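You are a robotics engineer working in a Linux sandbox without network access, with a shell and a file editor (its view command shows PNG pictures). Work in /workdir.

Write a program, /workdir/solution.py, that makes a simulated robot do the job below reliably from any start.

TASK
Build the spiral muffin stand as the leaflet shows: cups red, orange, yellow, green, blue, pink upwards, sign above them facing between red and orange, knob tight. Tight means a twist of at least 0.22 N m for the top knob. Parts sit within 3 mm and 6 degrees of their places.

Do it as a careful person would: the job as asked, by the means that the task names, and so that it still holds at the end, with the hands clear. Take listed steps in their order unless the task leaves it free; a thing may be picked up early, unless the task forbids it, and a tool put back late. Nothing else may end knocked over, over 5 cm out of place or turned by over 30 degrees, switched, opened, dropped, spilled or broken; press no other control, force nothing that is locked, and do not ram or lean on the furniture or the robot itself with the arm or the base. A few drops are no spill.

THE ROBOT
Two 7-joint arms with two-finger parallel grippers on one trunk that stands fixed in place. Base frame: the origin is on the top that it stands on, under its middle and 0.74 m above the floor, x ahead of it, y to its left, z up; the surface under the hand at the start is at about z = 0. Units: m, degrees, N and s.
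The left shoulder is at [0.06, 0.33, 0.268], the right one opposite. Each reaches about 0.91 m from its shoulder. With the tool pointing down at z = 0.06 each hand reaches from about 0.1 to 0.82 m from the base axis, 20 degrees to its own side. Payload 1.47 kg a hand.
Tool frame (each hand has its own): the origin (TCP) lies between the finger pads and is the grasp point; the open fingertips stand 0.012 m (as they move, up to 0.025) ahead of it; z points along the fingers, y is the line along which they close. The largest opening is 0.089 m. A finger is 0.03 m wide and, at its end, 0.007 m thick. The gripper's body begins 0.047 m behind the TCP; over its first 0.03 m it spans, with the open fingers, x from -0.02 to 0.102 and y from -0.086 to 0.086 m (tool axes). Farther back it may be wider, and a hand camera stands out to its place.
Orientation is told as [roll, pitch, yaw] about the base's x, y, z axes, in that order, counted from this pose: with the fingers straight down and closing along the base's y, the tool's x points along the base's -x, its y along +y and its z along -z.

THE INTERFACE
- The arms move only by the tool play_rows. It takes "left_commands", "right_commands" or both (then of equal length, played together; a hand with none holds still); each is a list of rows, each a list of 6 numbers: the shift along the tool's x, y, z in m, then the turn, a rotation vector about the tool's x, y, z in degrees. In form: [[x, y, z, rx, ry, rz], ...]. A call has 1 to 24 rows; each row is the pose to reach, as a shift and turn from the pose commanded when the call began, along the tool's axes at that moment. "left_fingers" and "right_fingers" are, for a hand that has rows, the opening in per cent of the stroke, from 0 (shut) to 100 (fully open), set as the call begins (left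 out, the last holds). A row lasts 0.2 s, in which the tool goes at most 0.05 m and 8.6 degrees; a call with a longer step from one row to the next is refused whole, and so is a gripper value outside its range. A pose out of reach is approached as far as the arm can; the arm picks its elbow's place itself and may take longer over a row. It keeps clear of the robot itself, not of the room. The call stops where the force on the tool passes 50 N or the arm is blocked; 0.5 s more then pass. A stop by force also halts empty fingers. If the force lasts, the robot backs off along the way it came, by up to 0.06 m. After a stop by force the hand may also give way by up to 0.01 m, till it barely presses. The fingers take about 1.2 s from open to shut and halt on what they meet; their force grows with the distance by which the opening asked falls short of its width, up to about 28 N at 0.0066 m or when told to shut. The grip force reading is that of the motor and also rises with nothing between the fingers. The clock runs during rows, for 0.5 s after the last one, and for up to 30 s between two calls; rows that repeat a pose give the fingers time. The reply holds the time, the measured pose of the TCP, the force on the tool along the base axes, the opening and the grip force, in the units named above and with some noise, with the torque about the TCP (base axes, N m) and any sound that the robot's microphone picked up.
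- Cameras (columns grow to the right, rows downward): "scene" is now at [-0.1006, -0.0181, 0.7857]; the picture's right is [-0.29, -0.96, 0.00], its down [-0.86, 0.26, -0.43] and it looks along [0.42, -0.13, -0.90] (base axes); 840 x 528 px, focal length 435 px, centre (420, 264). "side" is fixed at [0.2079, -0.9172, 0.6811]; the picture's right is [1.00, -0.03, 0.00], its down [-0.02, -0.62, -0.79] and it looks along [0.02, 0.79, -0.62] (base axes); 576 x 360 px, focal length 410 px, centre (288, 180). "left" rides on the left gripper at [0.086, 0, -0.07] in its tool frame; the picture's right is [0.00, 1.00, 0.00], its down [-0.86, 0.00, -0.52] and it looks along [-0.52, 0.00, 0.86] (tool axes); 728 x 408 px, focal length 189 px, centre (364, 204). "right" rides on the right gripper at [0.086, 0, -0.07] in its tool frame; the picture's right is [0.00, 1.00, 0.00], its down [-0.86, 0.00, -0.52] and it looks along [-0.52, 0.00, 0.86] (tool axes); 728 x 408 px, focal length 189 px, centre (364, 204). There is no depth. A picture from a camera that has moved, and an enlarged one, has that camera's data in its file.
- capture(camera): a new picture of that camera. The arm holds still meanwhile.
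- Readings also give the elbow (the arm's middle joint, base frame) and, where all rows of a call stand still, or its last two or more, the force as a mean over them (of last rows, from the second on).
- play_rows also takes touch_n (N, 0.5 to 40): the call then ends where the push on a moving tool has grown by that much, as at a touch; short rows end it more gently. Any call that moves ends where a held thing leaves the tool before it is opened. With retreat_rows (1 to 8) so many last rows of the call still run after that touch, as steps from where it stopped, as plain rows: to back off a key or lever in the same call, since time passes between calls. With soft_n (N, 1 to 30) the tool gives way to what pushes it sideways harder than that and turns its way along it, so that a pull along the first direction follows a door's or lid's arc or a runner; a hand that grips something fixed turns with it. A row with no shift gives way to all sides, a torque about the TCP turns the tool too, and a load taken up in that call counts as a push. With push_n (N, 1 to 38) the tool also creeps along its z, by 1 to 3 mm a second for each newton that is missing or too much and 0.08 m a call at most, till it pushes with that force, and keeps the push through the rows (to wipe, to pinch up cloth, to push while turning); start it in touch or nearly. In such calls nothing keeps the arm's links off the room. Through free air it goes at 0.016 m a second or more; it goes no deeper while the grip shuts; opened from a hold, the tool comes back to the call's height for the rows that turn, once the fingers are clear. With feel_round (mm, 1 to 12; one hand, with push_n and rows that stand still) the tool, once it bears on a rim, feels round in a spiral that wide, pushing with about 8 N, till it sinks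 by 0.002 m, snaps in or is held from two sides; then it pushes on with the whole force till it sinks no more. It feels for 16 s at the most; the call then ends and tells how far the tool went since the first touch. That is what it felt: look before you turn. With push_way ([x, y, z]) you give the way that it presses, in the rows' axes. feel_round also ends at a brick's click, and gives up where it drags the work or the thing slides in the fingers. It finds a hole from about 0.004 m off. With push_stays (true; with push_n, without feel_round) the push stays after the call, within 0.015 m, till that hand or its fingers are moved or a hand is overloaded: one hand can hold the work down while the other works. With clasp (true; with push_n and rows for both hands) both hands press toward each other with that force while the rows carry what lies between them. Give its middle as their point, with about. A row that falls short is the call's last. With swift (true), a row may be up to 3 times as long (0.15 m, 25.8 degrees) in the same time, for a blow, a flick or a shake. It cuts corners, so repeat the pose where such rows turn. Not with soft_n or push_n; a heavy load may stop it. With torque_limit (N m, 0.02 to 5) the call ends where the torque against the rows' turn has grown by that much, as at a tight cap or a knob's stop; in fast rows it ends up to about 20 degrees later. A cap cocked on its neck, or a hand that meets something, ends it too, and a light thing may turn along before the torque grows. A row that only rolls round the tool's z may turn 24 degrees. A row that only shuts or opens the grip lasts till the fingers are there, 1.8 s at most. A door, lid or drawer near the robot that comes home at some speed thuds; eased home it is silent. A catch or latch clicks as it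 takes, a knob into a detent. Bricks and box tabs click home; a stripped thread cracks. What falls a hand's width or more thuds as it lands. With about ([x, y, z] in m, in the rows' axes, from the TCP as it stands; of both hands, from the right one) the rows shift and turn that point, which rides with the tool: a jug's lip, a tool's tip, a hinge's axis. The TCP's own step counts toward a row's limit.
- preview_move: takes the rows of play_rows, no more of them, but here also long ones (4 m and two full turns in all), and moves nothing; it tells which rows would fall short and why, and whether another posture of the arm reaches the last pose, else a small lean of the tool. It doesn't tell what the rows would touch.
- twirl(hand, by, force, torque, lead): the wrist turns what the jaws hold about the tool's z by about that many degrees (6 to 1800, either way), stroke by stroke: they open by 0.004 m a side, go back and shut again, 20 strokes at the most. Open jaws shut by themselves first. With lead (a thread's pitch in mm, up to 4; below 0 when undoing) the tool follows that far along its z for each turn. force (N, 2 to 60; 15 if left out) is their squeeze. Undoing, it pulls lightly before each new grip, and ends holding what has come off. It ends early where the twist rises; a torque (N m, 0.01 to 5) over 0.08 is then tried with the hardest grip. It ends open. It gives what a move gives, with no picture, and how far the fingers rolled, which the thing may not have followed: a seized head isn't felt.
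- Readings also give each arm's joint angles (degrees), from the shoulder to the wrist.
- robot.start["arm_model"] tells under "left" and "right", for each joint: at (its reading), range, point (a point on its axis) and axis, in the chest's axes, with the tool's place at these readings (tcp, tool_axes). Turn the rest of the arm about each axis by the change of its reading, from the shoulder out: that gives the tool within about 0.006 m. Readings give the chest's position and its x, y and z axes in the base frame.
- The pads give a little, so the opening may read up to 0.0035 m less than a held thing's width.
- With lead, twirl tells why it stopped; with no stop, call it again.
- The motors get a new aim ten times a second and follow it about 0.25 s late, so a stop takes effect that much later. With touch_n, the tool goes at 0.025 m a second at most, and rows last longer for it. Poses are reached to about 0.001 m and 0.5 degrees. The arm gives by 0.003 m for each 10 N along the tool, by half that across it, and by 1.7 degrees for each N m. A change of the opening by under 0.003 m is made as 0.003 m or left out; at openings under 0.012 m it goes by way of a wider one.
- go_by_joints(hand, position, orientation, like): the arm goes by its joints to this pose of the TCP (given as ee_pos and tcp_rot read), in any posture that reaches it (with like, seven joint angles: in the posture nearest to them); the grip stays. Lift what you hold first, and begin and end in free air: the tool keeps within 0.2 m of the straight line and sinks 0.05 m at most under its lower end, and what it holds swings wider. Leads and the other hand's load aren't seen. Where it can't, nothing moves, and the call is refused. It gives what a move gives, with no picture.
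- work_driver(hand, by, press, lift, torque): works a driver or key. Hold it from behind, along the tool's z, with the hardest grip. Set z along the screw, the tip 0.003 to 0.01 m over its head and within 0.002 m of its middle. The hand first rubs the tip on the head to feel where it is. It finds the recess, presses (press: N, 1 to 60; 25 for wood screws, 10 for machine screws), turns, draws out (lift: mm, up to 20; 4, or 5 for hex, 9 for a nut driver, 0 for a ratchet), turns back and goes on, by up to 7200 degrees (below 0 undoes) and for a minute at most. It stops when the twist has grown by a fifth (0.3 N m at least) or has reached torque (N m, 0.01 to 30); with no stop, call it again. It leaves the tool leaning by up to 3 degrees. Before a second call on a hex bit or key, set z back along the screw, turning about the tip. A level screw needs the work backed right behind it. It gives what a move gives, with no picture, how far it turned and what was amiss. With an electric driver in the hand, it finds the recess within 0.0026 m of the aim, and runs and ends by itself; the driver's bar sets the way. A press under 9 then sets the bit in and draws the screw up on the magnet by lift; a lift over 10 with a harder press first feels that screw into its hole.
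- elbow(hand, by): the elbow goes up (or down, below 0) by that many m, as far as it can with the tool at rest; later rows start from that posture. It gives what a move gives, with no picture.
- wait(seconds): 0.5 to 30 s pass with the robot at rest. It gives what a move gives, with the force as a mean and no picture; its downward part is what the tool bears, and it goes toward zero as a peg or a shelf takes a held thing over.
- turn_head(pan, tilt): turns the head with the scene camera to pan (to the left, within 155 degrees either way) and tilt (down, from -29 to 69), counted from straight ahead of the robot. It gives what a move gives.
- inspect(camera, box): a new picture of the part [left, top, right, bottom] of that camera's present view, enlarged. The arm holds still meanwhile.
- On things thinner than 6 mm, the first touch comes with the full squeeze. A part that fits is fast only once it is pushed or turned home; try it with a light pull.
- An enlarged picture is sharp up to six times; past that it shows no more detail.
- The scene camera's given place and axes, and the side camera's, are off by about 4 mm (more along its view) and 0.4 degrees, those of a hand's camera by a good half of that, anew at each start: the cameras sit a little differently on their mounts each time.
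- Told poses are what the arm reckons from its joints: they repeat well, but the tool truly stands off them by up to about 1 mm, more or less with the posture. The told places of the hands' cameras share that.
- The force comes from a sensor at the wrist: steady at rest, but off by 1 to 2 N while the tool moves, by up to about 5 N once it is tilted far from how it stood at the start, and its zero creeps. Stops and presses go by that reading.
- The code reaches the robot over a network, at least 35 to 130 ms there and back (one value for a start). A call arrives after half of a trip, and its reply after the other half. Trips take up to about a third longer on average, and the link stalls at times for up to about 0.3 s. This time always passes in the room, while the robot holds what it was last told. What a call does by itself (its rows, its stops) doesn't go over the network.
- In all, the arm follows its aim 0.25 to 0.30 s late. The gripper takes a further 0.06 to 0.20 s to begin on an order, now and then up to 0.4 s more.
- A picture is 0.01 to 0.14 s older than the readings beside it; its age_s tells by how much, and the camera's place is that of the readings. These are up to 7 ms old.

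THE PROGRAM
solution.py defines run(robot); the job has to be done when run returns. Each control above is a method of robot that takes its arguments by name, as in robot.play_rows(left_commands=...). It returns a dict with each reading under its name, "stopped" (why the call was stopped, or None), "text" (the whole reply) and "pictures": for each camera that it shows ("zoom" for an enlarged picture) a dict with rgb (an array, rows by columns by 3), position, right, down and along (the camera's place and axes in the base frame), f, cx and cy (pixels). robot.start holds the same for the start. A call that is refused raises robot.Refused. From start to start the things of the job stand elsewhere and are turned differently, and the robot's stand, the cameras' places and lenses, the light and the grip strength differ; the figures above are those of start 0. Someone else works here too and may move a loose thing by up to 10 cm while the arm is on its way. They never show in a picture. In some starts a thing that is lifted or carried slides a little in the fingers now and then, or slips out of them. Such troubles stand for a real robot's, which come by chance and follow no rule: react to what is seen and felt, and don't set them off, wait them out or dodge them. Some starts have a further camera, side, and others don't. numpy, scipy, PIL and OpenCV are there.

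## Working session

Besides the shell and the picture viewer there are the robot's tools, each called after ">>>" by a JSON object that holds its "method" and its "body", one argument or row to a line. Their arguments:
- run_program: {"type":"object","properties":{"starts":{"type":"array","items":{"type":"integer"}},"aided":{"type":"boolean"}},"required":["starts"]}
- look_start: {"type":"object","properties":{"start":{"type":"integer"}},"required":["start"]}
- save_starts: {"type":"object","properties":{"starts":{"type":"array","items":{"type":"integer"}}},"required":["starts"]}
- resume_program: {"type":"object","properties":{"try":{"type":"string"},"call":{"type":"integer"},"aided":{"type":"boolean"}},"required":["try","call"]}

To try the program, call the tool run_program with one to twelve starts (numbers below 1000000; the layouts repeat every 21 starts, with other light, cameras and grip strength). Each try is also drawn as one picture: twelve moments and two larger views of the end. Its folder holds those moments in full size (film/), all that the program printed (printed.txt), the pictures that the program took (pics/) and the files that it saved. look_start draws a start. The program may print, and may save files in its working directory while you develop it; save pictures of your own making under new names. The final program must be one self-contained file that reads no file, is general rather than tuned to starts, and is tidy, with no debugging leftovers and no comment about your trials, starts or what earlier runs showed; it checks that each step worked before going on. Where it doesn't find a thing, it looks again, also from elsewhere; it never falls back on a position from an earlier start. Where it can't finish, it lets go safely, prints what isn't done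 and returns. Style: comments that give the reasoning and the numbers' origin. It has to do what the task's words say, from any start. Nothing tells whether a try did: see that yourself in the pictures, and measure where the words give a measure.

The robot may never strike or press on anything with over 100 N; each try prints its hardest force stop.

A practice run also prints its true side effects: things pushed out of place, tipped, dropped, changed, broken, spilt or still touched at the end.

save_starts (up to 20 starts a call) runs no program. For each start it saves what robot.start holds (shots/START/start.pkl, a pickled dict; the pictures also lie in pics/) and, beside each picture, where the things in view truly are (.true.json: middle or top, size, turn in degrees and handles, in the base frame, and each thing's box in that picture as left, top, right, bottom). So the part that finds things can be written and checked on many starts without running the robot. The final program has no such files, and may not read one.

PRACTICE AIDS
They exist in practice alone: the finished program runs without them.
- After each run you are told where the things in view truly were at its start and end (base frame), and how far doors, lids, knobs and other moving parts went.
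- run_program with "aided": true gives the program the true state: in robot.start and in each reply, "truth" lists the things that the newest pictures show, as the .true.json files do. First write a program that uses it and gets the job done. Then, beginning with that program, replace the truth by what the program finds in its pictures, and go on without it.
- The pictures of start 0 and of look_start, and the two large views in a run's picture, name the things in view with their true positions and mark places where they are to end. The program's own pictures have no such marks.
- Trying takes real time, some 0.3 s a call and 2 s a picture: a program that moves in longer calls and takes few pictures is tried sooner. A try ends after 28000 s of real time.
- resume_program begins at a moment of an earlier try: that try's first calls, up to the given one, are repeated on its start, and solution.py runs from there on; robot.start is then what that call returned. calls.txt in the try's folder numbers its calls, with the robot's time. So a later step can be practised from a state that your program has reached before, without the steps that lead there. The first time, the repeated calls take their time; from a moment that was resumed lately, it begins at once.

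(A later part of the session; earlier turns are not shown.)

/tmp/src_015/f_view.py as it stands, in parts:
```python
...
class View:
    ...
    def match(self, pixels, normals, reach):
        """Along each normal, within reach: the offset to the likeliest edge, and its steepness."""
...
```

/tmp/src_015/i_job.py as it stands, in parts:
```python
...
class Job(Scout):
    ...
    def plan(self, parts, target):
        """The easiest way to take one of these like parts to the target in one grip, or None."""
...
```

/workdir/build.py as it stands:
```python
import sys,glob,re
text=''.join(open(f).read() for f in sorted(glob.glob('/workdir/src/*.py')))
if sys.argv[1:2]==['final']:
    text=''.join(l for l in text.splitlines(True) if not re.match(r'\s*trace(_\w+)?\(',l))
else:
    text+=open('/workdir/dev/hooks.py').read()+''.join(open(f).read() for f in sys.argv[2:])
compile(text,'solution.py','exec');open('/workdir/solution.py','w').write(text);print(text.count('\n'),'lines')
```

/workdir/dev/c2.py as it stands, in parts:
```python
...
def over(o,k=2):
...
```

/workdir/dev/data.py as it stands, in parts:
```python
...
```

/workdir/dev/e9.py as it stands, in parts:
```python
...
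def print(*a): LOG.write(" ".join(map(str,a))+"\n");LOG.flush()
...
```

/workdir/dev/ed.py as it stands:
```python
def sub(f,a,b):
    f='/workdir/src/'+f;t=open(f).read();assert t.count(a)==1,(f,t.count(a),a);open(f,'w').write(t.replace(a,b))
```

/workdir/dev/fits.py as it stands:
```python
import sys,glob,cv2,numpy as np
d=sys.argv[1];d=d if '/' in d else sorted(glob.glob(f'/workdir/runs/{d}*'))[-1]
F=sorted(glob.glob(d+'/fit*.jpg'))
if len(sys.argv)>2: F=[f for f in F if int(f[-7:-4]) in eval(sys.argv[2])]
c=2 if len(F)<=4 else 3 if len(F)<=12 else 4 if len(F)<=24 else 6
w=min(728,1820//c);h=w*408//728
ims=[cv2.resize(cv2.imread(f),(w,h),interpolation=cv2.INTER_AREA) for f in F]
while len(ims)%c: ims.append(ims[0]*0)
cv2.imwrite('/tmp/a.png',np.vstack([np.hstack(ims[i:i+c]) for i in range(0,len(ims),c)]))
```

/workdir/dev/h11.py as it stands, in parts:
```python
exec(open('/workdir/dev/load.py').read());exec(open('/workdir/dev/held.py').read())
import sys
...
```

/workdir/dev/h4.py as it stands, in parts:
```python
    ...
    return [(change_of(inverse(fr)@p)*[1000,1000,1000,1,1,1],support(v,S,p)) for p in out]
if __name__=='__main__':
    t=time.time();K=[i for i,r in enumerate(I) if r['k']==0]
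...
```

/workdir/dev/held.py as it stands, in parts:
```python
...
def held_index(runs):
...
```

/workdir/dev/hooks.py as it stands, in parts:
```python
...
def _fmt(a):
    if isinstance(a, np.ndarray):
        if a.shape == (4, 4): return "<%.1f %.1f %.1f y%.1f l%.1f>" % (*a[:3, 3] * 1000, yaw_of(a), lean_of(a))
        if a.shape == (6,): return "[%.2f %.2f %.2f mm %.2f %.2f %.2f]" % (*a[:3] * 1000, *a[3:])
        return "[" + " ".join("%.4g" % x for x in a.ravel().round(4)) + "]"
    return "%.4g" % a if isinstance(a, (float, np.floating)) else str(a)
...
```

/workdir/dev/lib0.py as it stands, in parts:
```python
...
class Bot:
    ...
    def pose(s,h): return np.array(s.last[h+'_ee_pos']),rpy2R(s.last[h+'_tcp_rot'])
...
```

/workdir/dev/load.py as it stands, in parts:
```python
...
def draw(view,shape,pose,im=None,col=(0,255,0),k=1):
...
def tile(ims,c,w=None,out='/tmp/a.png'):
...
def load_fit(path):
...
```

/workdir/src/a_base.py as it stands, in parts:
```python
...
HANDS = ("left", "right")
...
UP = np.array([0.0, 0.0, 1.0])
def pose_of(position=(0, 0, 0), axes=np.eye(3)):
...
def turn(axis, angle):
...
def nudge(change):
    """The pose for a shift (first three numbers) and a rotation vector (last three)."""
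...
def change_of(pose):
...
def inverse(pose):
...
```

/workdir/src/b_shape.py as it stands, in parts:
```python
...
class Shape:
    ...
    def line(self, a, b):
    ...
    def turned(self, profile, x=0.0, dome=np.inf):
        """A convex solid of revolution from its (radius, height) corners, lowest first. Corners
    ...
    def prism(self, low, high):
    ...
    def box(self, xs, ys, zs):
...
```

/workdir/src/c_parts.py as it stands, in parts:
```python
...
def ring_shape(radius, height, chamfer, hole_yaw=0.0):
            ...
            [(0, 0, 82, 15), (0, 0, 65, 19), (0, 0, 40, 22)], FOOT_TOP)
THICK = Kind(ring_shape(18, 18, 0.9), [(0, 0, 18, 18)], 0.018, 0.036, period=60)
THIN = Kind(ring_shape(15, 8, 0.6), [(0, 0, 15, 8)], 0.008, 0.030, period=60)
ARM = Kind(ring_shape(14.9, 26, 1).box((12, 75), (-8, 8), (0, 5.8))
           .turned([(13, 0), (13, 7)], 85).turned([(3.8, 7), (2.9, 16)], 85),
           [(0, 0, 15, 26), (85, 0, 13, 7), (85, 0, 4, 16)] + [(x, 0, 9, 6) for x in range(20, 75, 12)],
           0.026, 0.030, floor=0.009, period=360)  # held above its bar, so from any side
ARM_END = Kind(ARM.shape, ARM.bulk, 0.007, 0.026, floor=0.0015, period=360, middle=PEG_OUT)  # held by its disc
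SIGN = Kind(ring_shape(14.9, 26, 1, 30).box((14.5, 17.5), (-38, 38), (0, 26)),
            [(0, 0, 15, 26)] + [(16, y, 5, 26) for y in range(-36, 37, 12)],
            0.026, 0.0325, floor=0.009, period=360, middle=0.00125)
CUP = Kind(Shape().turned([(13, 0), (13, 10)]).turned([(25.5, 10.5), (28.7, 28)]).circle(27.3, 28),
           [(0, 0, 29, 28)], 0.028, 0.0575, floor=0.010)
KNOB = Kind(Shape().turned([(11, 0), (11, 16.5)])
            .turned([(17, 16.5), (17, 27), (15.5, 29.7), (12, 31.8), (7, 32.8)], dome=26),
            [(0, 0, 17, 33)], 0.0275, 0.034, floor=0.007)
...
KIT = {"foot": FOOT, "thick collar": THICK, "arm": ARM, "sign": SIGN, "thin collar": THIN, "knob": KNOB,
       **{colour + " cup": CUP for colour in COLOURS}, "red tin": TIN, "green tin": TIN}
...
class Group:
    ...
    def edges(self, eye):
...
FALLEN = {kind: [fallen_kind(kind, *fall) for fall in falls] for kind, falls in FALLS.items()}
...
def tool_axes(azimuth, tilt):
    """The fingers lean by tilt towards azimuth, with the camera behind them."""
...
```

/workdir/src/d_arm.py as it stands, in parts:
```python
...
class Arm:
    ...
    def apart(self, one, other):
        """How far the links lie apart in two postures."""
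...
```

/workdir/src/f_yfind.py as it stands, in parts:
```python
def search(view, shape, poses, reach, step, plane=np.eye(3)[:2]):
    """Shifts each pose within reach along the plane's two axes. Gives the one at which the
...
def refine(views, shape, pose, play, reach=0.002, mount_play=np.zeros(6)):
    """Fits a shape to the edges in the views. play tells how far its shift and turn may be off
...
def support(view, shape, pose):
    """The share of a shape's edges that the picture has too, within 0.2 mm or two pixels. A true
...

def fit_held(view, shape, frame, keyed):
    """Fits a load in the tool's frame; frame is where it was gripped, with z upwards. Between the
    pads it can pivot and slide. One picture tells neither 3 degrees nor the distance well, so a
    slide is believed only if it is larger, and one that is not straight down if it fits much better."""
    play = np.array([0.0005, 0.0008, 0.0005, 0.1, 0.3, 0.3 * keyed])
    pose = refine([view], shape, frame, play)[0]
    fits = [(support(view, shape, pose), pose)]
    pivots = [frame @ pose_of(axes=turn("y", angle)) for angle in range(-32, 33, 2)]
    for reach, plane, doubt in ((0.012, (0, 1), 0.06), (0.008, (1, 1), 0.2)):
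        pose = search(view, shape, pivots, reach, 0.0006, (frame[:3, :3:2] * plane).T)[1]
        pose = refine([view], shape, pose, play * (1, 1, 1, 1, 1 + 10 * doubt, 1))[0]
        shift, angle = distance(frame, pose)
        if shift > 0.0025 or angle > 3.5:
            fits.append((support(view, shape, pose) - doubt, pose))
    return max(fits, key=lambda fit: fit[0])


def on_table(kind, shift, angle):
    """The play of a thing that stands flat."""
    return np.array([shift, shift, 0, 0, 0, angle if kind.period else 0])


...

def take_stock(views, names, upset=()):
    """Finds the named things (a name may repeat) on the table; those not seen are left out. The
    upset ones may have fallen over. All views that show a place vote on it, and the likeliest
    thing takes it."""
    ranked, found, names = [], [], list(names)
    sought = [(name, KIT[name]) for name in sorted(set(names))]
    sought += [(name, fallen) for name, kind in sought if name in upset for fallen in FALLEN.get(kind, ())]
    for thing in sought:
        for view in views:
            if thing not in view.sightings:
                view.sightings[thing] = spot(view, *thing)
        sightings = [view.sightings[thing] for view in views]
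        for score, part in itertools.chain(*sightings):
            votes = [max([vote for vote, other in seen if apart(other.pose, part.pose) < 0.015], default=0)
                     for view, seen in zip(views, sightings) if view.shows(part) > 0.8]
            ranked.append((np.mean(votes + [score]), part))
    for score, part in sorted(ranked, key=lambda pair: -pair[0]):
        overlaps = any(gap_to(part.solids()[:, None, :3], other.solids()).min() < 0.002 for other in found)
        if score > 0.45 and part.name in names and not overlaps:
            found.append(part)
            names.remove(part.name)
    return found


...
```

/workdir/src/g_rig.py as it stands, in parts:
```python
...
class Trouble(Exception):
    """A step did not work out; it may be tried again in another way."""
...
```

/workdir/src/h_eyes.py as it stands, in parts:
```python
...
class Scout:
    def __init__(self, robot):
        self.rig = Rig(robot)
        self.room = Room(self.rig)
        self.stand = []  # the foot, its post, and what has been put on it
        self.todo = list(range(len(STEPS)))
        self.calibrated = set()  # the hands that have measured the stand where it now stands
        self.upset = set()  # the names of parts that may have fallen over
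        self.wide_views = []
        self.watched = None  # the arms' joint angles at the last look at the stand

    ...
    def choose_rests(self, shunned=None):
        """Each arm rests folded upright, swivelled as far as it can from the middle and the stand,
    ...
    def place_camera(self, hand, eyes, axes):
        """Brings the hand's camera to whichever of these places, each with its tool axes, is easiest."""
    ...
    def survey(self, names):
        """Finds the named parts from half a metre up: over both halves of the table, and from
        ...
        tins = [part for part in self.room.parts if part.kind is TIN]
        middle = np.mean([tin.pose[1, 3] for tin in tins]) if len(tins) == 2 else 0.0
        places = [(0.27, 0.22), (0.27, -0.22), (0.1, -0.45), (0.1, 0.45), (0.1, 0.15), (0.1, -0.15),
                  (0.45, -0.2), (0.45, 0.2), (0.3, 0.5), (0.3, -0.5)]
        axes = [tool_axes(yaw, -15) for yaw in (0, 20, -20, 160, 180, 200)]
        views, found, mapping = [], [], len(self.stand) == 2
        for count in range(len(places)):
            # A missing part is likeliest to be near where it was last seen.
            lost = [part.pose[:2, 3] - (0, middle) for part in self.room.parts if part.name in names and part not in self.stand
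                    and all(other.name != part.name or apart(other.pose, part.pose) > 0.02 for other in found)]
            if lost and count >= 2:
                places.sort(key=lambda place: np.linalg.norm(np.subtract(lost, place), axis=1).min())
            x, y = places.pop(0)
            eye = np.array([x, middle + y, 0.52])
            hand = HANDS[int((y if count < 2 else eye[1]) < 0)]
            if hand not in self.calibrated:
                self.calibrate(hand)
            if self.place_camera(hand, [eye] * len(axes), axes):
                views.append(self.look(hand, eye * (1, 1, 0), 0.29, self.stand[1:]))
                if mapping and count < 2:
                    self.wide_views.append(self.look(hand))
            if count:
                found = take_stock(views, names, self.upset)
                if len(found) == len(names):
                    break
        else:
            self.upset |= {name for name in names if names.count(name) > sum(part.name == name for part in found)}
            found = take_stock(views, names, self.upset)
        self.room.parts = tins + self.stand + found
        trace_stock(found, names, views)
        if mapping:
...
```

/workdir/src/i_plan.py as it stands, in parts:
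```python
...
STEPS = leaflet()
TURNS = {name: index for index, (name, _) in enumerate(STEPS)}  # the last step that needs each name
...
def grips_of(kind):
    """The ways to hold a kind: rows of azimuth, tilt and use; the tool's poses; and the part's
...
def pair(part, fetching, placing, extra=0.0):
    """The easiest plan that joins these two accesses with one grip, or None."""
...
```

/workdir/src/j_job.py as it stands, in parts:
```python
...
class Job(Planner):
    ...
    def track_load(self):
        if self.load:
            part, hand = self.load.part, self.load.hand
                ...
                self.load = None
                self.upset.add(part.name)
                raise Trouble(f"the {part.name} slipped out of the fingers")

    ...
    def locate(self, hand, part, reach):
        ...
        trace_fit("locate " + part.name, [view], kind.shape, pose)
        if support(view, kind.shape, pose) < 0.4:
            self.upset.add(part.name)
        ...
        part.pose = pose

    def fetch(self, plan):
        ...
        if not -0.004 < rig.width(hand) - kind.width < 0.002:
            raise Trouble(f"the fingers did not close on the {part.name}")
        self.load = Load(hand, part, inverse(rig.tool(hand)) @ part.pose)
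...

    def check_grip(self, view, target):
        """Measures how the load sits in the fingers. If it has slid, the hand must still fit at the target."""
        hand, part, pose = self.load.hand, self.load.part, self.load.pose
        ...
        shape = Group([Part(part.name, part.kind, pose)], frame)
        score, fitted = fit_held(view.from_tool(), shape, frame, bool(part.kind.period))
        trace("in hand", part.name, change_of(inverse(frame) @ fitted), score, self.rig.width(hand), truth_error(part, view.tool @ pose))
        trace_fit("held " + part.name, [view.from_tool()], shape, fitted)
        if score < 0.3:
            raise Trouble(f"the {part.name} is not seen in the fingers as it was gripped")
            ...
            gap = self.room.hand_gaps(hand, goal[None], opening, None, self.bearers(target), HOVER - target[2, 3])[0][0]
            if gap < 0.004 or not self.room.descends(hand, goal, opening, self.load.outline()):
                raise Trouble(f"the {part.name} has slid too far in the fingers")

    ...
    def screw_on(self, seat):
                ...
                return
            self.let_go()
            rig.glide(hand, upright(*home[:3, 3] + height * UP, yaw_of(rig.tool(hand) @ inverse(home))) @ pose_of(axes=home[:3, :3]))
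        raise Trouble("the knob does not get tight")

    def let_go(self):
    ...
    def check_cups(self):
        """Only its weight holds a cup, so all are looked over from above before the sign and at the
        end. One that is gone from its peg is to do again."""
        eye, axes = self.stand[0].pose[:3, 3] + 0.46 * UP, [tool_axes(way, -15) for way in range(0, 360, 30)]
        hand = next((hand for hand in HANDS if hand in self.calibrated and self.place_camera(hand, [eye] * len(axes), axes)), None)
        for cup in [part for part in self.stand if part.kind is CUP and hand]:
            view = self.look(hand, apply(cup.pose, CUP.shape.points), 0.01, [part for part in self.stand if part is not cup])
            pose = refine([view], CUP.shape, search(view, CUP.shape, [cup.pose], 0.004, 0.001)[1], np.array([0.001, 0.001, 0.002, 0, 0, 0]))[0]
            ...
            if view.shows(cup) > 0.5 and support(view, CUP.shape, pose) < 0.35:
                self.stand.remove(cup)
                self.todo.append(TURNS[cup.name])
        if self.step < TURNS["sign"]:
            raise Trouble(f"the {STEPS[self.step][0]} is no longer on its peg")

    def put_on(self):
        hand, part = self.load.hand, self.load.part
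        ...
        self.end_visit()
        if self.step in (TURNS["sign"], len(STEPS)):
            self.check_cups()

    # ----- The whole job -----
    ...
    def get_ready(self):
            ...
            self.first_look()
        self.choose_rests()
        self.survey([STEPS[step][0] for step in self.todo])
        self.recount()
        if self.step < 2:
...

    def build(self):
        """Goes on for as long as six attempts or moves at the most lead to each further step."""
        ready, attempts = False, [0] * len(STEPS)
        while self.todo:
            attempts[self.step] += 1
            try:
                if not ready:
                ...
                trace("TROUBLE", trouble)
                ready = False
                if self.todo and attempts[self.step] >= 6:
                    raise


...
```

```bash
cd /workdir; python - <<'E'
exec(open('/workdir/dev/ed.py').read())
sub('c_parts.py','ring_shape(18, 18, 0.9)','ring_shape(17.85, 18, 0.9)')
sub('c_parts.py','ring_shape(15, 8, 0.6)','ring_shape(14.9, 8, 1)')
sub('c_parts.py','''ring_shape(14.9, 26, 1).box((12, 75), (-8, 8), (0, 5.8))
           .turned([(13, 0), (13, 7)], 85).turned([(3.8, 7), (2.9, 16)], 85),''','''ring_shape(14.75, 26, 1).box((12, 75), (-6.8, 6.8), (0.5, 6.7))
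           .turned([(12.8, 0.2), (12.8, 7)], 85).turned([(3.9, 7), (3.9, 14.7), (2.8, 16.3)], 85),''')
sub('c_parts.py','ring_shape(14.9, 26, 1, 30).box((14.5, 17.5), (-38, 38), (0, 26))','ring_shape(14.8, 26, 1, 30).box((14.1, 17.6), (-37.3, 37.3), (0.5, 25.3))')
sub('c_parts.py','turned([(25.5, 10.5), (28.7, 28)])','turned([(25.3, 10.9), (28.9, 28)])')
sub('c_parts.py','''turned([(11, 0), (11, 16.5)])
            .turned([(17, 16.5), (17, 27), (15.5, 29.7), (12, 31.8), (7, 32.8)], dome=26),''','''turned([(10.8, 0), (10.8, 17.3)])
            .turned([(16.8, 17.3), (17.2, 27), (15.7, 29.7), (12, 32.3), (7, 32.9)], dome=26),''')
t=open('/workdir/src/f_yfind.py').read();a=t.index('def fit_held');b=t.index('def on_table')
t=t[:a]+'''def fit_held(view, shape, frame, kind):
    """Fits a load in the tool's frame; frame is where it was gripped, with z upwards. Between the
    pads it can slide, and an arm's weight can swing it far round. Gives the score and the pose. A
    freer fit always scores a little higher, so it has to win by a margin."""
    play, plane = np.array([0.004, 0.001, 0.004, 1, 5, 3 * bool(kind.period)]), frame[:3, :3:2].T
    pivots = [frame @ pose_of(axes=turn("y", angle)) for angle in (range(-32, 33, 2) if kind in (ARM, ARM_END) else (0,))]
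    tries = [(frame, play * (0.12, 0.5, 0.12, 0.1, 0.06, 0.1), 0.0), (frame, play, 0.06),
             (search(view, shape, pivots, 0.012, 0.0006, plane)[1], play, 0.1)]
    poses = [(refine([view], shape, start, freedom)[0], margin) for start, freedom, margin in tries]
    return max(((support(view, shape, pose) - margin, pose) for pose, margin in poses), key=lambda fit: fit[0])


'''+t[b:];open('/workdir/src/f_yfind.py','w').write(t)
E
cat > dev/h12.py <<'E'
exec(open('/workdir/dev/load.py').read());exec(open('/workdir/dev/held.py').read())
import sys,time
from multiprocessing import Pool
cv2.setNumThreads(1)
np.set_printoptions(precision=1,suppress=True,floatmode='fixed',linewidth=200)
I=held_index(sys.argv[1].split(','))
def prior(r,D): return D['pose']@inverse(nudge(r['change']*[.001,.001,.001,1,1,1]))
def one(i):
    r=I[i];D=load_fit(r['file']);v=D['views'][0]
    if len(sys.argv)>2 and v.camera!=sys.argv[2]: return None
    fr=prior(r,D);s,p=fit_held(v,D['shape'],fr,KIT[r['name']])
    return change_of(inverse(fr)@p)*[1000,1000,1000,1,1,1],s,support(v,D['shape'],refine([v],D['shape'],fr,np.array([.0005,.0005,.0005,.1,.3,.3]))[0])
if __name__=='__main__':
    K=[i for i,r in enumerate(I) if r['k']==0 or len(sys.argv)<3];R={i:x for i,x in zip(K,Pool(2).map(one,K)) if x}
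    for kind in('arm','cup','thick','thin','sign','knob'):
        K=[i for i in R if kind in I[i]['name']];print(kind,len(K),'scores',100*np.percentile([R[i][1] for i in K],[0,10,50]))
        for i in K:
            c,s,s0=R[i]
            if np.linalg.norm(c[:3])>1.2 or np.linalg.norm(c[3:])>1.5 or s<.55: print('  ',i,I[i]['file'].split('/')[-2][-2:],I[i]['k'],c,'%.2f %.2f'%(s,s0))
E
OMP_NUM_THREADS=1 python dev/h12.py 038 left
```

```text
arm 36 scores [64.4 74.5 82.7]
   8 24 0 [-1.0 -0.3  0.6  0.1  8.2  0.3] 0.64 0.33
   169 37 0 [-0.4 -0.9 -0.6  0.5 -1.1 -3.9] 0.80 0.46
   301 46 0 [-0.1 -0.1 -1.2  0.0  1.6 -1.7] 0.69 0.61
   331 49 0 [ 1.6  0.2 -0.6  0.1 22.5  0.5] 0.66 0.33
cup 40 scores [55.1 77.8 86.9]
   81 32 0 [0.8 0.3 0.8 2.4 0.1 0.0] 0.76 0.53
   311 46 0 [-1.1 -0.1  0.3 -1.7 -1.5  0.0] 0.55 0.47
   317 46 0 [-0.4 -0.1 -0.0  0.6  3.6 -0.0] 0.84 0.52
   347 49 0 [ 0.2  0.2  1.5  3.3 -1.4  0.0] 0.78 0.45
thick 6 scores [79.7 82.5 87.8]
thin 6 scores [88.4 89.3 92.0]
sign 8 scores [80.7 86.2 90.7]
   159 36 0 [-2.7 -0.9 -3.7 -0.3 -0.4 -0.8] 0.81 0.41
knob 7 scores [84.0 85.0 87.4]
```

```bash
cd /workdir; python dev/fits.py 038_start36 "[60,61]"; grep -n -A14 "#374 TROUBLE" runs/038_start36/log.txt | grep -v route | cut -c1-200; grep -h " locate " runs/038*/log.txt | python -c "
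import sys,re,numpy as np
S=[]
for l in sys.stdin:
    m=re.search(r'> (\S+) moved',l);S.append(float(m[1]))
    if S[-1]<.62: print(l.strip()[:130])
print(np.percentile(S,[1,5,10,50]))"; grep -h -A3 "knob touches" runs/038_start46/log.txt | cut -c1-330 | head; grep -h twirl runs/038_start{24,26}/log.txt | cut -c1-250
```

```text
212: 552.4 #374 TROUBLE the fingers did not close on the arm
214- 560.1 #380    swing off right [-22 7 19 90 7 85 53] [-16 7 13 90 8 85 52]
215- 561.3 #381    swing off right [-34 3 15 84 6 95 43] [-24 2 5 84 6 95 43]
216- 566.5 #384    swing off right [-90 -20 0 55 0 145 0] [-86 -20 -2 55 -1 145 2]
220- 577.7 #394 stock 2 views; missing [] errors [] fallen [('arm', 2, '<491.3 126.4 0.0 y-45.8 l0.0>')]
221- 577.7 #394 spiral 0 [0.6, 0.5, 0.4, 0.5, 0.6, 0.4, 0.4]
222- 577.7 #394 PLAN arm right 3.2 <491.3 126.4 0.0 y-45.8 l0.0> grasp [0.8829 -0 -0.4695]
224- 596.1 #400    watch scene 0 0.0637 0.03161 0.06546 [0.0162 0.12]
225- 596.1 #402 locate arm <489.2 125.4 0.0 y-45.4 l0.0> 0.9459 moved [-0.82 -2.21 0.00 mm 0.00 0.00 0.34] 
226- 598.1 #404 locate arm <489.0 125.4 0.0 y-45.4 l0.0> 0.9369 moved [-0.11 -0.18 0.00 mm 0.00 0.00 -0.00] 
1068.2 #748 locate thin collar <144.6 192.4 0.0 y15.2 l0.0> 0.5191 moved [-0.23 -0.40 0.00 mm 0.00 0.00 0.38]
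1097.0 #769 locate thin collar <321.1 -79.1 0.0 y179.8 l0.0> 0.5969 moved [-0.18 -0.02 0.00 mm 0.00 0.00 0.35]
960.7 #689 locate pink cup <321.3 297.0 0.0 y-60.0 l0.0> 0.01394 moved [-12.60 -4.90 0.00 mm 0.00 0.00 0.00]
1121.9 #814 locate thin collar <437.1 223.0 0.0 y-41.2 l0.0> 0.4526 moved [0.11 0.10 0.00 mm 0.00 0.00 0.23]
252.8 #162 locate arm <37.1 92.8 0.0 y-114.9 l0.0> 0.6169 moved [-3.83 -4.87 0.00 mm 0.00 0.00 0.12]
254.9 #164 locate arm <37.2 93.2 0.0 y-114.9 l0.0> 0.5267 moved [-0.42 -0.01 0.00 mm 0.00 0.00 0.03]
1256.9 #890 locate thin collar <488.7 145.8 0.0 y-8.9 l0.0> 0.5079 moved [0.14 -0.04 0.00 mm 0.00 0.00 0.27]
1121.5 #819 locate thin collar <364.9 325.0 0.0 y12.6 l0.0> 0.466 moved [-0.06 -0.06 0.00 mm 0.00 0.00 -0.39]
116.0 #86 locate thick collar <254.1 302.3 0.0 y165.8 l0.0> 0.009756 moved [-3.65 0.14 0.00 mm 0.00 0.00 -3.93]
545.7 #370 locate arm <432.2 185.9 0.0 y133.9 l0.0> 0.4751 moved [-8.51 2.04 0.00 mm 0.00 0.00 0.50]
547.9 #372 locate arm <432.7 185.0 0.0 y133.9 l0.0> 0.4871 moved [-0.97 0.21 0.00 mm 0.00 0.00 -0.06]
1326.5 #914 locate thin collar <294.5 482.0 0.0 y-115.4 l0.0> 0.5368 moved [-0.01 -0.07 0.00 mm 0.00 0.00 -1.12]
1161.3 #830 locate thin collar <456.0 -106.5 0.0 y-83.2 l0.0> 0.6021 moved [-0.11 0.06 0.00 mm 0.00 0.00 -0.25]
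105.6 #79 locate thick collar <111.7 -32.2 0.0 y11.7 l0.0> 0.5314 moved [0.16 -0.55 0.00 mm 0.00 0.00 -0.88]
321.8 #227 locate arm <290.1 144.4 0.0 y-40.7 l0.0> 0.1188 moved [-3.08 -2.24 0.00 mm 0.00 0.00 3.40]
1042.2 #769 locate thin collar <497.9 -85.4 0.0 y-67.2 l0.0> 0.5393 moved [0.02 0.07 0.00 mm 0.00 0.00 1.51]
1034.2 #718 locate thin collar <417.5 -37.0 0.0 y18.3 l0.0> 0.6053 moved [-0.28 -0.17 0.00 mm 0.00 0.00 0.03]
828.9 #544 locate knob <277.6 140.5 0.0 y-120.0 l0.0> 0.5816 moved [-0.56 -0.29 0.00 mm 0.00 0.00 0.00]
1246.0 #845 locate thin collar <395.4 295.6 0.0 y-81.1 l0.0> 0.5211 moved [-0.03 -0.08 0.00 mm 0.00 0.00 0.08]
1201.7 #858 locate thin collar <436.4 26.6 0.0 y-176.6 l0.0> 0.5445 moved [-0.34 -0.02 0.00 mm 0.00 0.00 0.24]
1380.4 #966 locate knob <421.3 -222.3 0.0 y-180.0 l0.0> 0.3451 moved [-4.25 5.92 0.00 mm 0.00 0.00 0.00]
1414.9 #992 locate knob <421.1 -222.5 0.0 y-180.0 l0.0> 0.3652 moved [-3.79 6.30 0.00 mm 0.00 0.00 0.00]
1449.3 #1018 locate knob <421.1 -222.3 0.0 y-180.0 l0.0> 0.3628 moved [-3.74 6.05 0.00 mm 0.00 0.00 0.00]
1484.0 #1044 locate knob <420.9 -222.0 0.0 y-180.0 l0.0> 0.3246 moved [-3.60 5.50 0.00 mm 0.00 0.00 0.00]
1516.7 #1070 locate knob <421.2 -222.4 0.0 y-180.0 l0.0> 0.3628 moved [-3.81 6.15 0.00 mm 0.00 0.00 0.00]
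945.7 #721 locate thin collar <338.9 584.3 0.0 y-34.6 l0.0> 0.4869 moved [0.12 -0.16 0.00 mm 0.00 0.00 1.32]
508.8 #332 locate arm <220.0 -424.4 0.0 y135.3 l0.0> 0.1117 moved [-1.67 -2.78 0.00 mm 0.00 0.00 -3.77]
1061.5 #750 locate thin collar <460.7 -174.0 0.0 y-78.1 l0.0> 0.5916 moved [-1.82 -0.64 0.00 mm 0.00 0.00 2.03]
1064.0 #752 locate thin collar <460.6 -174.1 0.0 y-76.8 l0.0> 0.4607 moved [0.09 -0.09 0.00 mm 0.00 0.00 1.23]
[0.331365 0.54268  0.68807  0.8317  ]
1266.2 #916 knob touches <286.6 137.3 239.7 y-149.3 l0.1>
1283.6 #917    STOP twirl the grip shut on nothing
1283.6 #917 twirl the grip shut on nothing [0.2838 0.1399 0.2753] 0
1290.6 #920    STOP twirl the jaws are shut, and hold nothing
1263.0 #851 twirl None [0.3254 0.2216 0.2643] 1020
1329.3 #854 twirl None [0.3256 0.2207 0.2611] 900
1368.2 #857    STOP twirl the twist at the wrist rose to the torque asked for
1368.2 #857 twirl the twist at the wrist rose to the torque asked for [0.3255 0.2215 0.26] 258
1311.0 #901 twirl None [0.2607 -0.0135 0.2648] 1080
1378.2 #904 twirl None [0.2601 -0.0133 0.2616] 1040
1403.9 #907    STOP twirl the twist at the wrist rose to the torque asked for
1403.9 #907 twirl the twist at the wrist rose to the torque asked for [0.2597 -0.0135 0.2586] 85
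```

View /tmp/a.png

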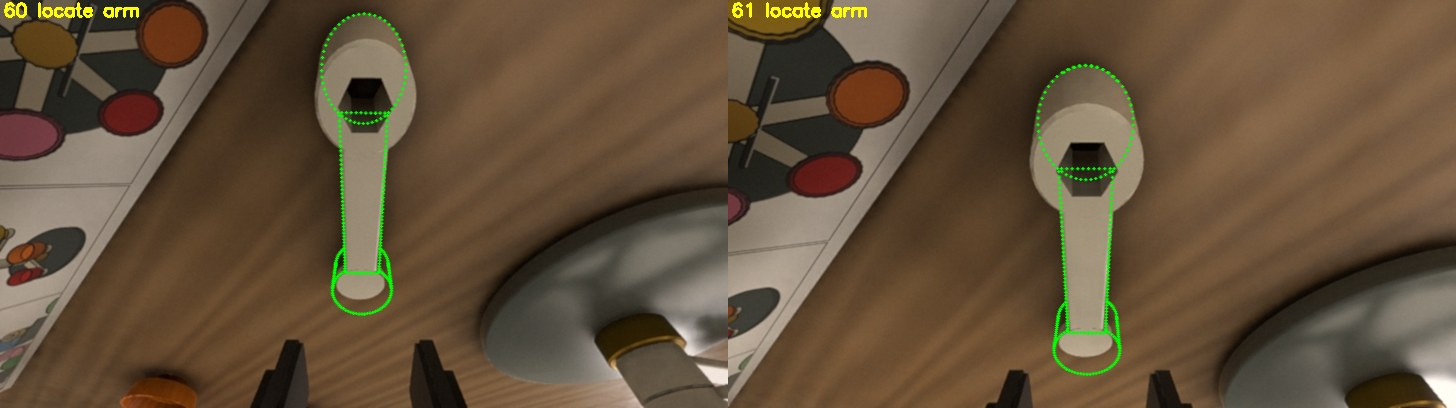

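```bash
cd /workdir; python - <<'E'
exec(open('/workdir/dev/ed.py').read())
sub('f_yfind.py','''def take_stock(views, names, upset=()):
    """Finds the named things (a name may repeat) on the table; those not seen are left out. The
    upset ones may have fallen over. All views that show a place vote on it, and the likeliest
    thing takes it."""''','''def take_stock(views, names, upset=(), refuted=()):
    """Finds the named things (a name may repeat) on the table; those not seen are left out. The
    upset ones may have fallen over. All views that show a place vote on it, and the likeliest
    thing takes it; a sighting that a closer look has refuted comes later in line."""''')
sub('f_yfind.py','''            ranked.append((np.mean(votes + [score]), part))
    for score, part in sorted(ranked, key=lambda pair: -pair[0]):''','''            doubts = sum(other.kind.shape is part.kind.shape and apart(other.pose, part.pose) < 0.015 for other in refuted)
            if (score := np.mean(votes + [score])) > 0.45:
                ranked.append((score - 0.3 * doubts, part))
    for _, part in sorted(ranked, key=lambda pair: -pair[0]):''')
sub('f_yfind.py','if score > 0.45 and part.name in names','if part.name in names')
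sub('h_eyes.py','''        self.wide_views = []''','''        self.refuted = []  # parts that did not lie as they were seen from afar
        self.wide_views = []''')
t=open('/workdir/src/h_eyes.py').read().replace('take_stock(views, names, self.upset)','take_stock(views, names, self.upset, self.refuted)');open('/workdir/src/h_eyes.py','w').write(t)
sub('j_job.py','''            self.upset.add(part.name)
            raise Trouble(f"the {part.name} is not where it was seen")''','''            self.refuted.append(copy.copy(part))
            raise Trouble(f"the {part.name} is not where it was seen")''')
sub('j_job.py','''            raise Trouble(f"the fingers did not close on the {part.name}")''','''            self.refuted.append(copy.copy(part))
            raise Trouble(f"the fingers did not close on the {part.name}")''')
sub('j_job.py','''        """Measures how the load sits in the fingers. If it has slid, the hand must still fit at the target."""''','''        """Measures how the load sits in the fingers. If it has slid, it is taken anew unless the fit
        is a very good one and the hand still has room at the target."""''')
sub('j_job.py','frame, bool(part.kind.period))','frame, part.kind)')
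sub('j_job.py','if score < 0.3:','if score < 0.4:')
sub('j_job.py','if gap < 0.004 or not self.room.descends','if score < 0.65 or gap < 0.004 or not self.room.descends')
sub('j_job.py','''                return
            self.let_go()
''','''                return
            if stop and "nothing" in stop:
                raise Trouble("the knob has come off the stud")
            self.let_go()
''')
sub('j_job.py','''        """Only its weight holds a cup, so all are looked over from above before the sign and at the
        end. One that is gone from its peg is to do again."""
        eye, axes = self.stand[0].pose[:3, 3] + 0.46 * UP, [tool_axes(way, -15) for way in range(0, 360, 30)]
        hand = next((hand for hand in HANDS if hand in self.calibrated and self.place_camera(hand, [eye] * len(axes), axes)), None)
        for cup in [part for part in self.stand if part.kind is CUP and hand]:
''','''        """Only its weight holds a cup, so all are looked over from above before the sign, at the end
        and after any trouble. Gives those that are gone from their pegs; they are to do again."""
        eye, axes = self.stand[0].pose[:3, 3] + 0.46 * UP, [tool_axes(way, -15) for way in range(0, 360, 30)]
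        cups, gone = [part for part in self.stand if part.kind is CUP], []
        hand = next((hand for hand in sorted(self.calibrated) if cups and self.place_camera(hand, [eye] * len(axes), axes)), None)
        for cup in cups if hand else ():
''')
sub('j_job.py','''                self.stand.remove(cup)
                self.todo.append(TURNS[cup.name])
        if self.step < TURNS["sign"]:
            raise Trouble(f"the {STEPS[self.step][0]} is no longer on its peg")
''','''                self.stand.remove(cup)
                self.todo.append(TURNS[cup.name])
                self.upset.add(cup.name)
                gone.append(cup.name)
        return gone
''')
sub('j_job.py','''        if self.step in (TURNS["sign"], len(STEPS)):
            self.check_cups()
''','''        if self.step in (TURNS["sign"], len(STEPS)) and (gone := self.check_cups()):
            raise Trouble(f"the {gone[0]} is no longer on its peg")
''')
sub('j_job.py','''        self.choose_rests()
        self.survey(''','''        self.choose_rests()
        self.check_cups()
        self.survey(''')
sub('j_job.py','''            attempts[self.step] += 1
            try:''','''            plan, attempts[self.step] = None, attempts[self.step] + 1
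            try:''')
sub('j_job.py','''                ready = False
                if self.todo and attempts[self.step] >= 6:''','''                ready = False
                if plan and not isinstance(trouble, NoWay):
                    self.upset.add(plan.part.name)
                if self.todo and attempts[self.step] >= 8:''')
sub('j_job.py','as six attempts','as eight attempts')
E
cat > dev/h13.py <<'E'
exec(open('/workdir/dev/load.py').read())
import glob,sys,collections
from multiprocessing import Pool
cv2.setNumThreads(1)
def one(f):
    if not pickle.load(open(f,'rb'))['tag'].startswith(('locate','seat','cup')): return
    D=load_fit(f);v=D['views'][0];S=D['shape'];tag=D['tag']
    p=refine([v],S,D['pose'],np.array([.001,.001,0 if tag[0]=='l' else .001,0,0,1]))[0]
    return tag.split()[0]+' '+(tag.split()[-1] if 'collar' not in tag else tag.split()[1]),support(v,S,p),f
R=collections.defaultdict(list)
for r in filter(None,Pool(2).map(one,sorted(glob.glob('/workdir/runs/'+sys.argv[1]+'*/fit*.pkl')))): R[r[0]].append(r[1:])
for k in sorted(R): print(k,len(R[k]),'med %.2f'%np.median([s for s,_ in R[k]]),' '.join('%.2f(%s/%s)'%(s,f.split('/')[-2][-2:],f[-7:-4]) for s,f in sorted(R[k])[:8]))
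E
OMP_NUM_THREADS=1 python dev/h13.py 038
```

```text
cup cup 138 med 0.99 0.85(54/120) 0.87(54/149) 0.88(54/124) 0.89(54/122) 0.89(32/131) 0.89(40/113) 0.90(46/126) 0.90(49/114)
locate arm 172 med 0.84 0.11(38/041) 0.11(54/058) 0.32(36/060) 0.35(36/061) 0.47(36/066) 0.49(36/065) 0.64(43/072) 0.64(32/029)
locate cup 147 med 0.95 0.04(26/109) 0.78(54/105) 0.82(40/081) 0.83(54/104) 0.83(40/102) 0.83(40/074) 0.84(40/067) 0.84(37/087)
locate knob 37 med 0.80 0.29(46/158) 0.30(46/161) 0.31(46/149) 0.34(46/152) 0.36(46/155) 0.66(46/142) 0.71(49/130) 0.72(32/147)
locate sign 26 med 0.89 0.81(32/132) 0.82(32/133) 0.86(43/135) 0.86(40/114) 0.86(43/134) 0.87(43/099) 0.87(38/121) 0.88(26/126)
locate thick 26 med 0.97 0.00(36/018) 0.88(38/019) 0.93(38/018) 0.94(43/029) 0.95(49/017) 0.96(26/018) 0.96(26/017) 0.96(24/017)
locate thin 26 med 0.94 0.88(36/150) 0.89(34/130) 0.89(49/122) 0.89(24/126) 0.90(49/123) 0.92(34/131) 0.92(36/151) 0.92(37/138)
seat arm 72 med 0.81 0.52(38/039) 0.61(36/055) 0.62(46/049) 0.66(36/093) 0.69(24/052) 0.69(43/056) 0.70(46/056) 0.70(32/060)
seat cup 72 med 0.89 0.49(46/120) 0.71(43/120) 0.72(38/107) 0.72(32/118) 0.74(26/080) 0.76(54/082) 0.78(49/101) 0.78(36/100)
seat knob 11 med 0.75 0.57(32/154) 0.63(26/147) 0.68(34/143) 0.72(49/135) 0.74(54/145) 0.75(40/134) 0.76(37/151) 0.76(43/154)
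seat sign 12 med 0.86 0.73(36/149) 0.76(40/120) 0.81(24/123) 0.82(32/138) 0.83(46/133) 0.83(54/131) 0.88(34/129) 0.88(26/131)
seat thick 12 med 0.96 0.92(54/028) 0.93(46/028) 0.93(43/035) 0.94(26/023) 0.95(32/023) 0.96(37/025) 0.96(36/027) 0.97(24/023)
seat thin 12 med 0.88 0.86(24/132) 0.86(26/138) 0.87(43/147) 0.88(37/144) 0.88(54/138) 0.88(32/145) 0.89(38/134) 0.90(46/140)
```

```bash
cd /workdir; python - <<'E'
exec(open('/workdir/dev/load.py').read())
ims=[]
for s,n in (("36",65),("46",120),("38",39),("32",154),("46",149),("43",72)):
    D=load_fit('/workdir/runs/038_start%s/fit%03d.pkl'%(s,n));im=draw(D['views'][0],D['shape'],D['pose']);cv2.putText(im,'%s %d %s'%(s,n,D['tag']),(3,16),0,.6,(0,255,255),2);ims.append(im)
tile(ims,2)
E
```

```text
(no output)
```

View /tmp/a.png

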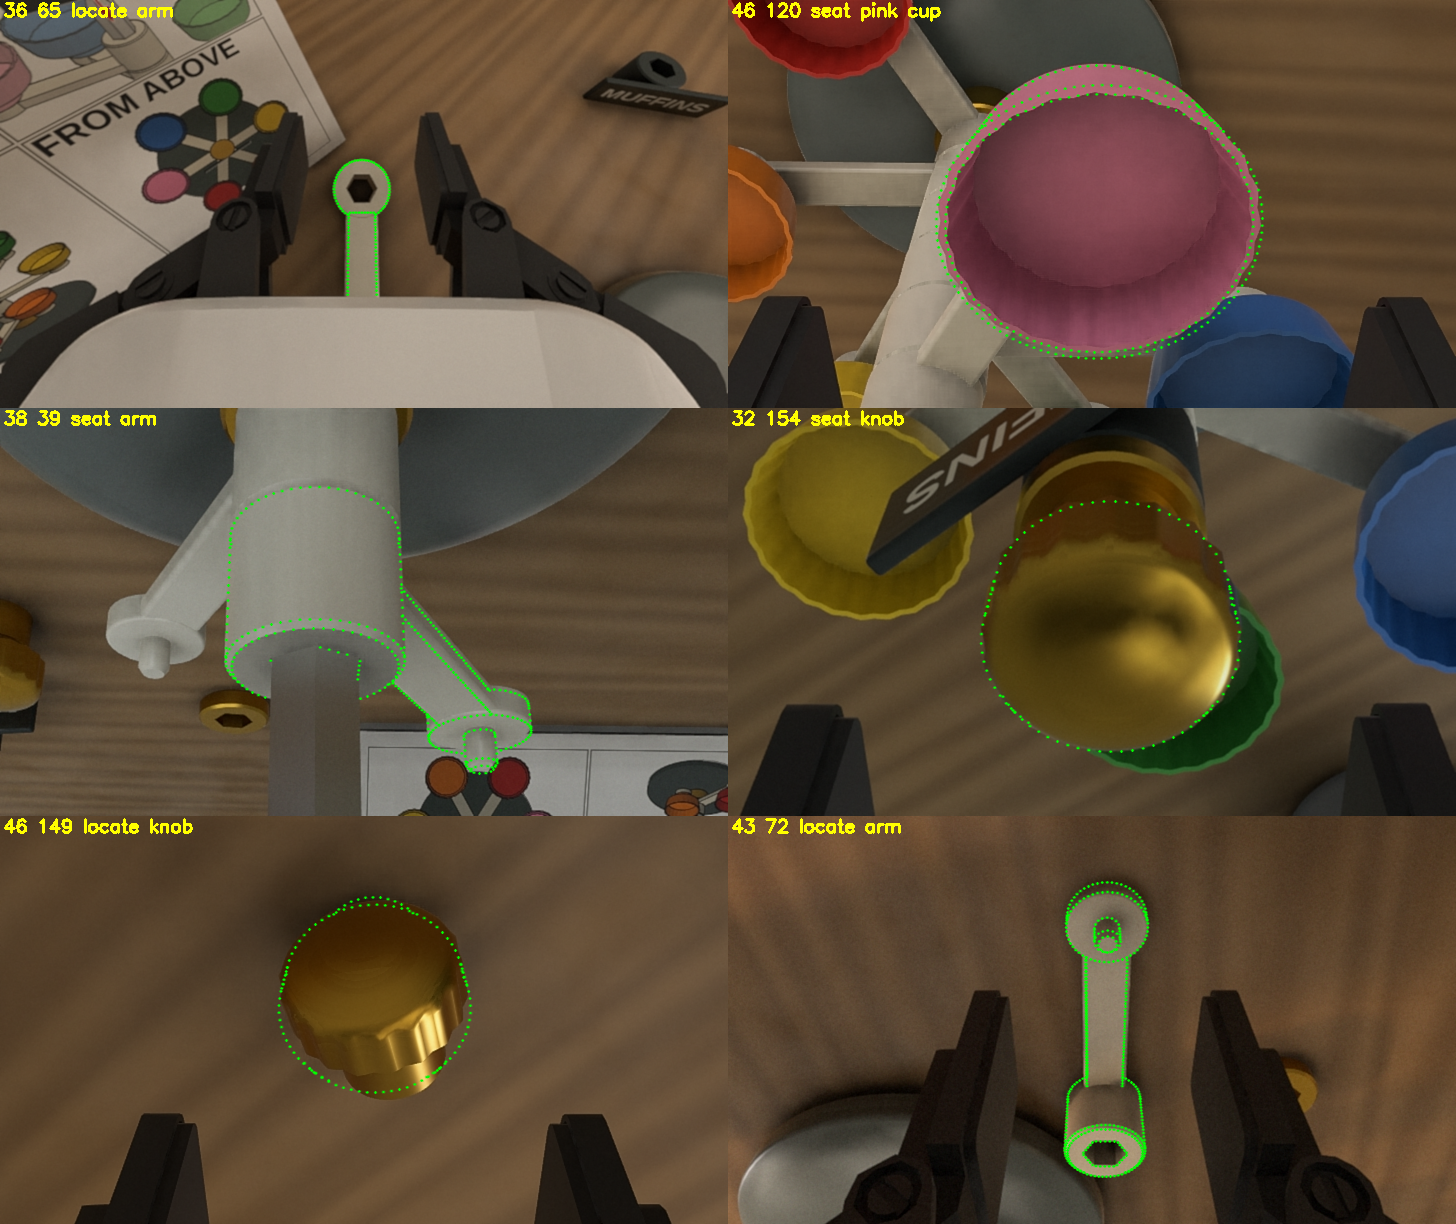

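```bash
cd /workdir; cat > dev/h14.py <<'E'
exec(open('/workdir/dev/load.py').read());exec(open('/workdir/dev/held.py').read())
import sys,glob
from multiprocessing import Pool
cv2.setNumThreads(1)
np.set_printoptions(precision=2,suppress=True,floatmode='fixed',linewidth=200)
I=held_index(['038']);F=[]
for r in I:
    if 'arm' in r['name'] and r['k']==0 and np.linalg.norm(r['change'][:3])<1.3 and abs(r['change'][4])<1 and r['score']>.55 and pickle.load(open(r['file'],'rb'))['views'][0]['camera']=='left':
        D=load_fit(r['file']);F.append((D,D['pose']@inverse(nudge(r['change']*[.001,.001,.001,1,1,1])),np.array([.0002,.0004,.0002,.1,.1,.2])))
F=F[:16];L=[]
for f in sorted(glob.glob('/workdir/runs/038*/fit*.pkl')):
    D=pickle.load(open(f,'rb'))
    if D['tag'] in('locate arm','seat arm') and D['members'][0][0]=='arm': L.append(f)
for f in L[::9]:
    D=load_fit(f);F.append((D,D['pose'],np.array([.001,.001,.0003,0,0,1])))
def make(p):
    sec=lambda x,a,b,z0,z1:np.array([(x,-a,z0),(x,a,z0),(x,b,z1),(x,-b,z1)])
    return ring_shape(p[8],26,1).prism(sec(12,*p[:4]),sec(75,*p[4:8])).turned([(p[9],.2),(p[9],7)],85).turned([(3.9,7),(3.9,14.7),(2.8,16.3)],85)
def score(p):
    S=make(p);out=[]
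    for D,fr,play in F:
        G=D['shape'];G.members=[(S,G.members[0][1])];v=D['views'][0]
        pose=refine([v],G,fr,play)[0];P,px,n=v.edges(G,pose);o,s=v.match(px,n,4);out.append(np.mean((s>.015)*np.exp(-o**2/2/1.2**2)))
    return np.mean(out),np.mean(out[:16]),np.mean(out[16:])
p=np.array([7.6,6.8,.5,6.7,7.6,6.8,.5,6.7,14.75,12.8]);best=score(p);print(len(F),best);pool=Pool(2)
for step in (.5,.3,.3,.15):
    for i in range(len(p)):
        Q=[p+s*(np.arange(len(p))==i) for s in (step,-step)];R=pool.map(score,Q);k=int(R[1]>R[0])
        if R[k][0]>best[0]+.0003: p,best=Q[k],R[k]
    print(p,np.array(best),flush=True)
E
OMP_NUM_THREADS=1 python dev/h14.py
```

```text
44 (np.float64(0.6678372665122223), np.float64(0.6677501803975747), np.float64(0.6678870300063068))
[ 7.10  7.30  1.00  6.70  7.10  7.30  0.50  6.70 14.75 12.80] [0.72 0.72 0.72]
[ 7.40  7.30  1.00  6.70  7.10  7.30  0.50  6.70 15.05 12.80] [0.74 0.70 0.76]
[ 7.70  7.30  1.00  6.40  7.10  7.30  0.50  6.70 15.05 12.80] [0.75 0.70 0.77]
[ 7.70  7.30  1.00  6.55  7.10  7.30  0.50  6.55 15.05 12.80] [0.75 0.70 0.77]
```

```bash
cd /workdir; python - <<'E'
exec(open('/workdir/dev/ed.py').read())
sub('c_parts.py','ring_shape(14.75, 26, 1).box((12, 75), (-6.8, 6.8), (0.5, 6.7))','ring_shape(14.85, 26, 1).box((12, 75), (-7.2, 7.2), (0.7, 6.6))')
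sub('j_job.py','if support(view, kind.shape, pose) < 0.4:','if support(view, kind.shape, pose) < 0.5:')
E
export OMP_NUM_THREADS=1; python dev/h13.py 038 | grep arm; python dev/h12.py 038 left | head -8; python - <<'E'
exec(open('/workdir/dev/load.py').read())
for k,L in FALLEN.items():
    print([n for n in KIT if KIT[n] is k][0],[(len(grips_of(f)[0]),round(f.height*1000,1)) for f in L])
E
cat dev/p1.py | head -20; python build.py dev
```

```text
locate arm 172 med 0.86 0.11(54/058) 0.12(38/041) 0.38(36/061) 0.39(36/060) 0.50(36/066) 0.59(36/065) 0.59(32/029) 0.68(26/068)
seat arm 72 med 0.85 0.58(38/039) 0.62(46/049) 0.69(36/055) 0.71(46/056) 0.73(49/052) 0.73(54/068) 0.76(43/056) 0.77(38/065)
arm 36 scores [67.3 74.5 81.8]
   8 24 0 [-0.6 -0.3  0.5  0.2  7.9  1.8] 0.67 0.37
   169 37 0 [-0.0 -0.9 -0.7  0.5 -0.9 -3.6] 0.80 0.46
   301 46 0 [ 0.1 -0.1 -1.3 -0.0  1.6 -1.8] 0.70 0.68
   331 49 0 [ 2.3  0.1 -0.8  0.4 22.9  0.6] 0.70 0.31
cup 40 scores [55.1 77.8 86.9]
   81 32 0 [0.8 0.3 0.8 2.4 0.1 0.0] 0.76 0.53
   311 46 0 [-1.1 -0.1  0.3 -1.7 -1.5  0.0] 0.55 0.47
arm [(17, np.float64(29.7)), (17, np.float64(29.7)), (17, np.float64(29.4))]
red cup [(22, np.float64(56.9)), (264, np.float64(28.0))]
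knob [(22, np.float64(34.4)), (22, np.float64(35.5)), (264, np.float64(32.9))]
thick collar [(22, np.float64(35.7))]
thin collar [(22, np.float64(29.8))]
# offline planning through all steps from the true layouts (s>=100: layout s%20 with its parts shuffled)
exec(open('/workdir/dev/load.py').read())
import lay
def trace(*a): pass
V=len(sys.argv)>2
def setup(s):
    D=pickle.load(open(f'/workdir/shots/{s%20}/start.pkl','rb'));J=Planner(FakeRobot(D))
    T=truth_parts(lay.layout(s%20));foot=[p for p in T if p.kind is FOOT][0]
    views=[View(D['pictures'][c],c) for c in ('scene','left','right')]
    for v in views:
        v.balls=np.concatenate([J.room.trunk]+[b for h in HANDS for b in J.room.body(h,J.rig.joints(h))[:1 if h==v.camera else 2]]);v.balls=v.balls[gap_to(v.pose[:3,3],v.balls)>.02]
        if v.camera in HANDS: v.blockers=[(hand_shape(.089),J.rig.tool(v.camera))]
    T+=take_stock(views,['red tin','green tin']+['knob']*(not any(p.kind is KNOB for p in T)))
    J.stand=[foot,Part('post',POST,foot.pose)];J.room.parts=T+J.stand[1:];J.room.set_clutter(map_clutter(views,T))
    if s>=100:
        R=np.random.default_rng(s);L=J.loose;C=[apply(p.pose,(0.0415*(p.kind is ARM),0,0)) for p in L];J.room.parts=[p for p in J.room.parts if p not in L]
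        for p in sorted(L,key=lambda p:p.kind not in(ARM,SIGN)):
            for k in range(5000):
                c=C[R.integers(len(C))]+R.normal(0,.01+k*2e-5,3)*(1,1,0);y=R.uniform(0,360);p.pose=upright(*(c-0.0415*(p.kind is ARM)*heading(y)),y);S=p.solids()
                col=[(.06,.33,0,.07,1,0),(.06,-.33,0,.07,1,0),(0,0,0,.045,1,0)]
2152 lines
```

```bash
cd /workdir; sed -i 's/if support(view, kind.shape, pose) < 0.5:/if support(view, kind.shape, pose) < 0.45:/' src/j_job.py; python build.py dev
```

```text
2152 lines
```

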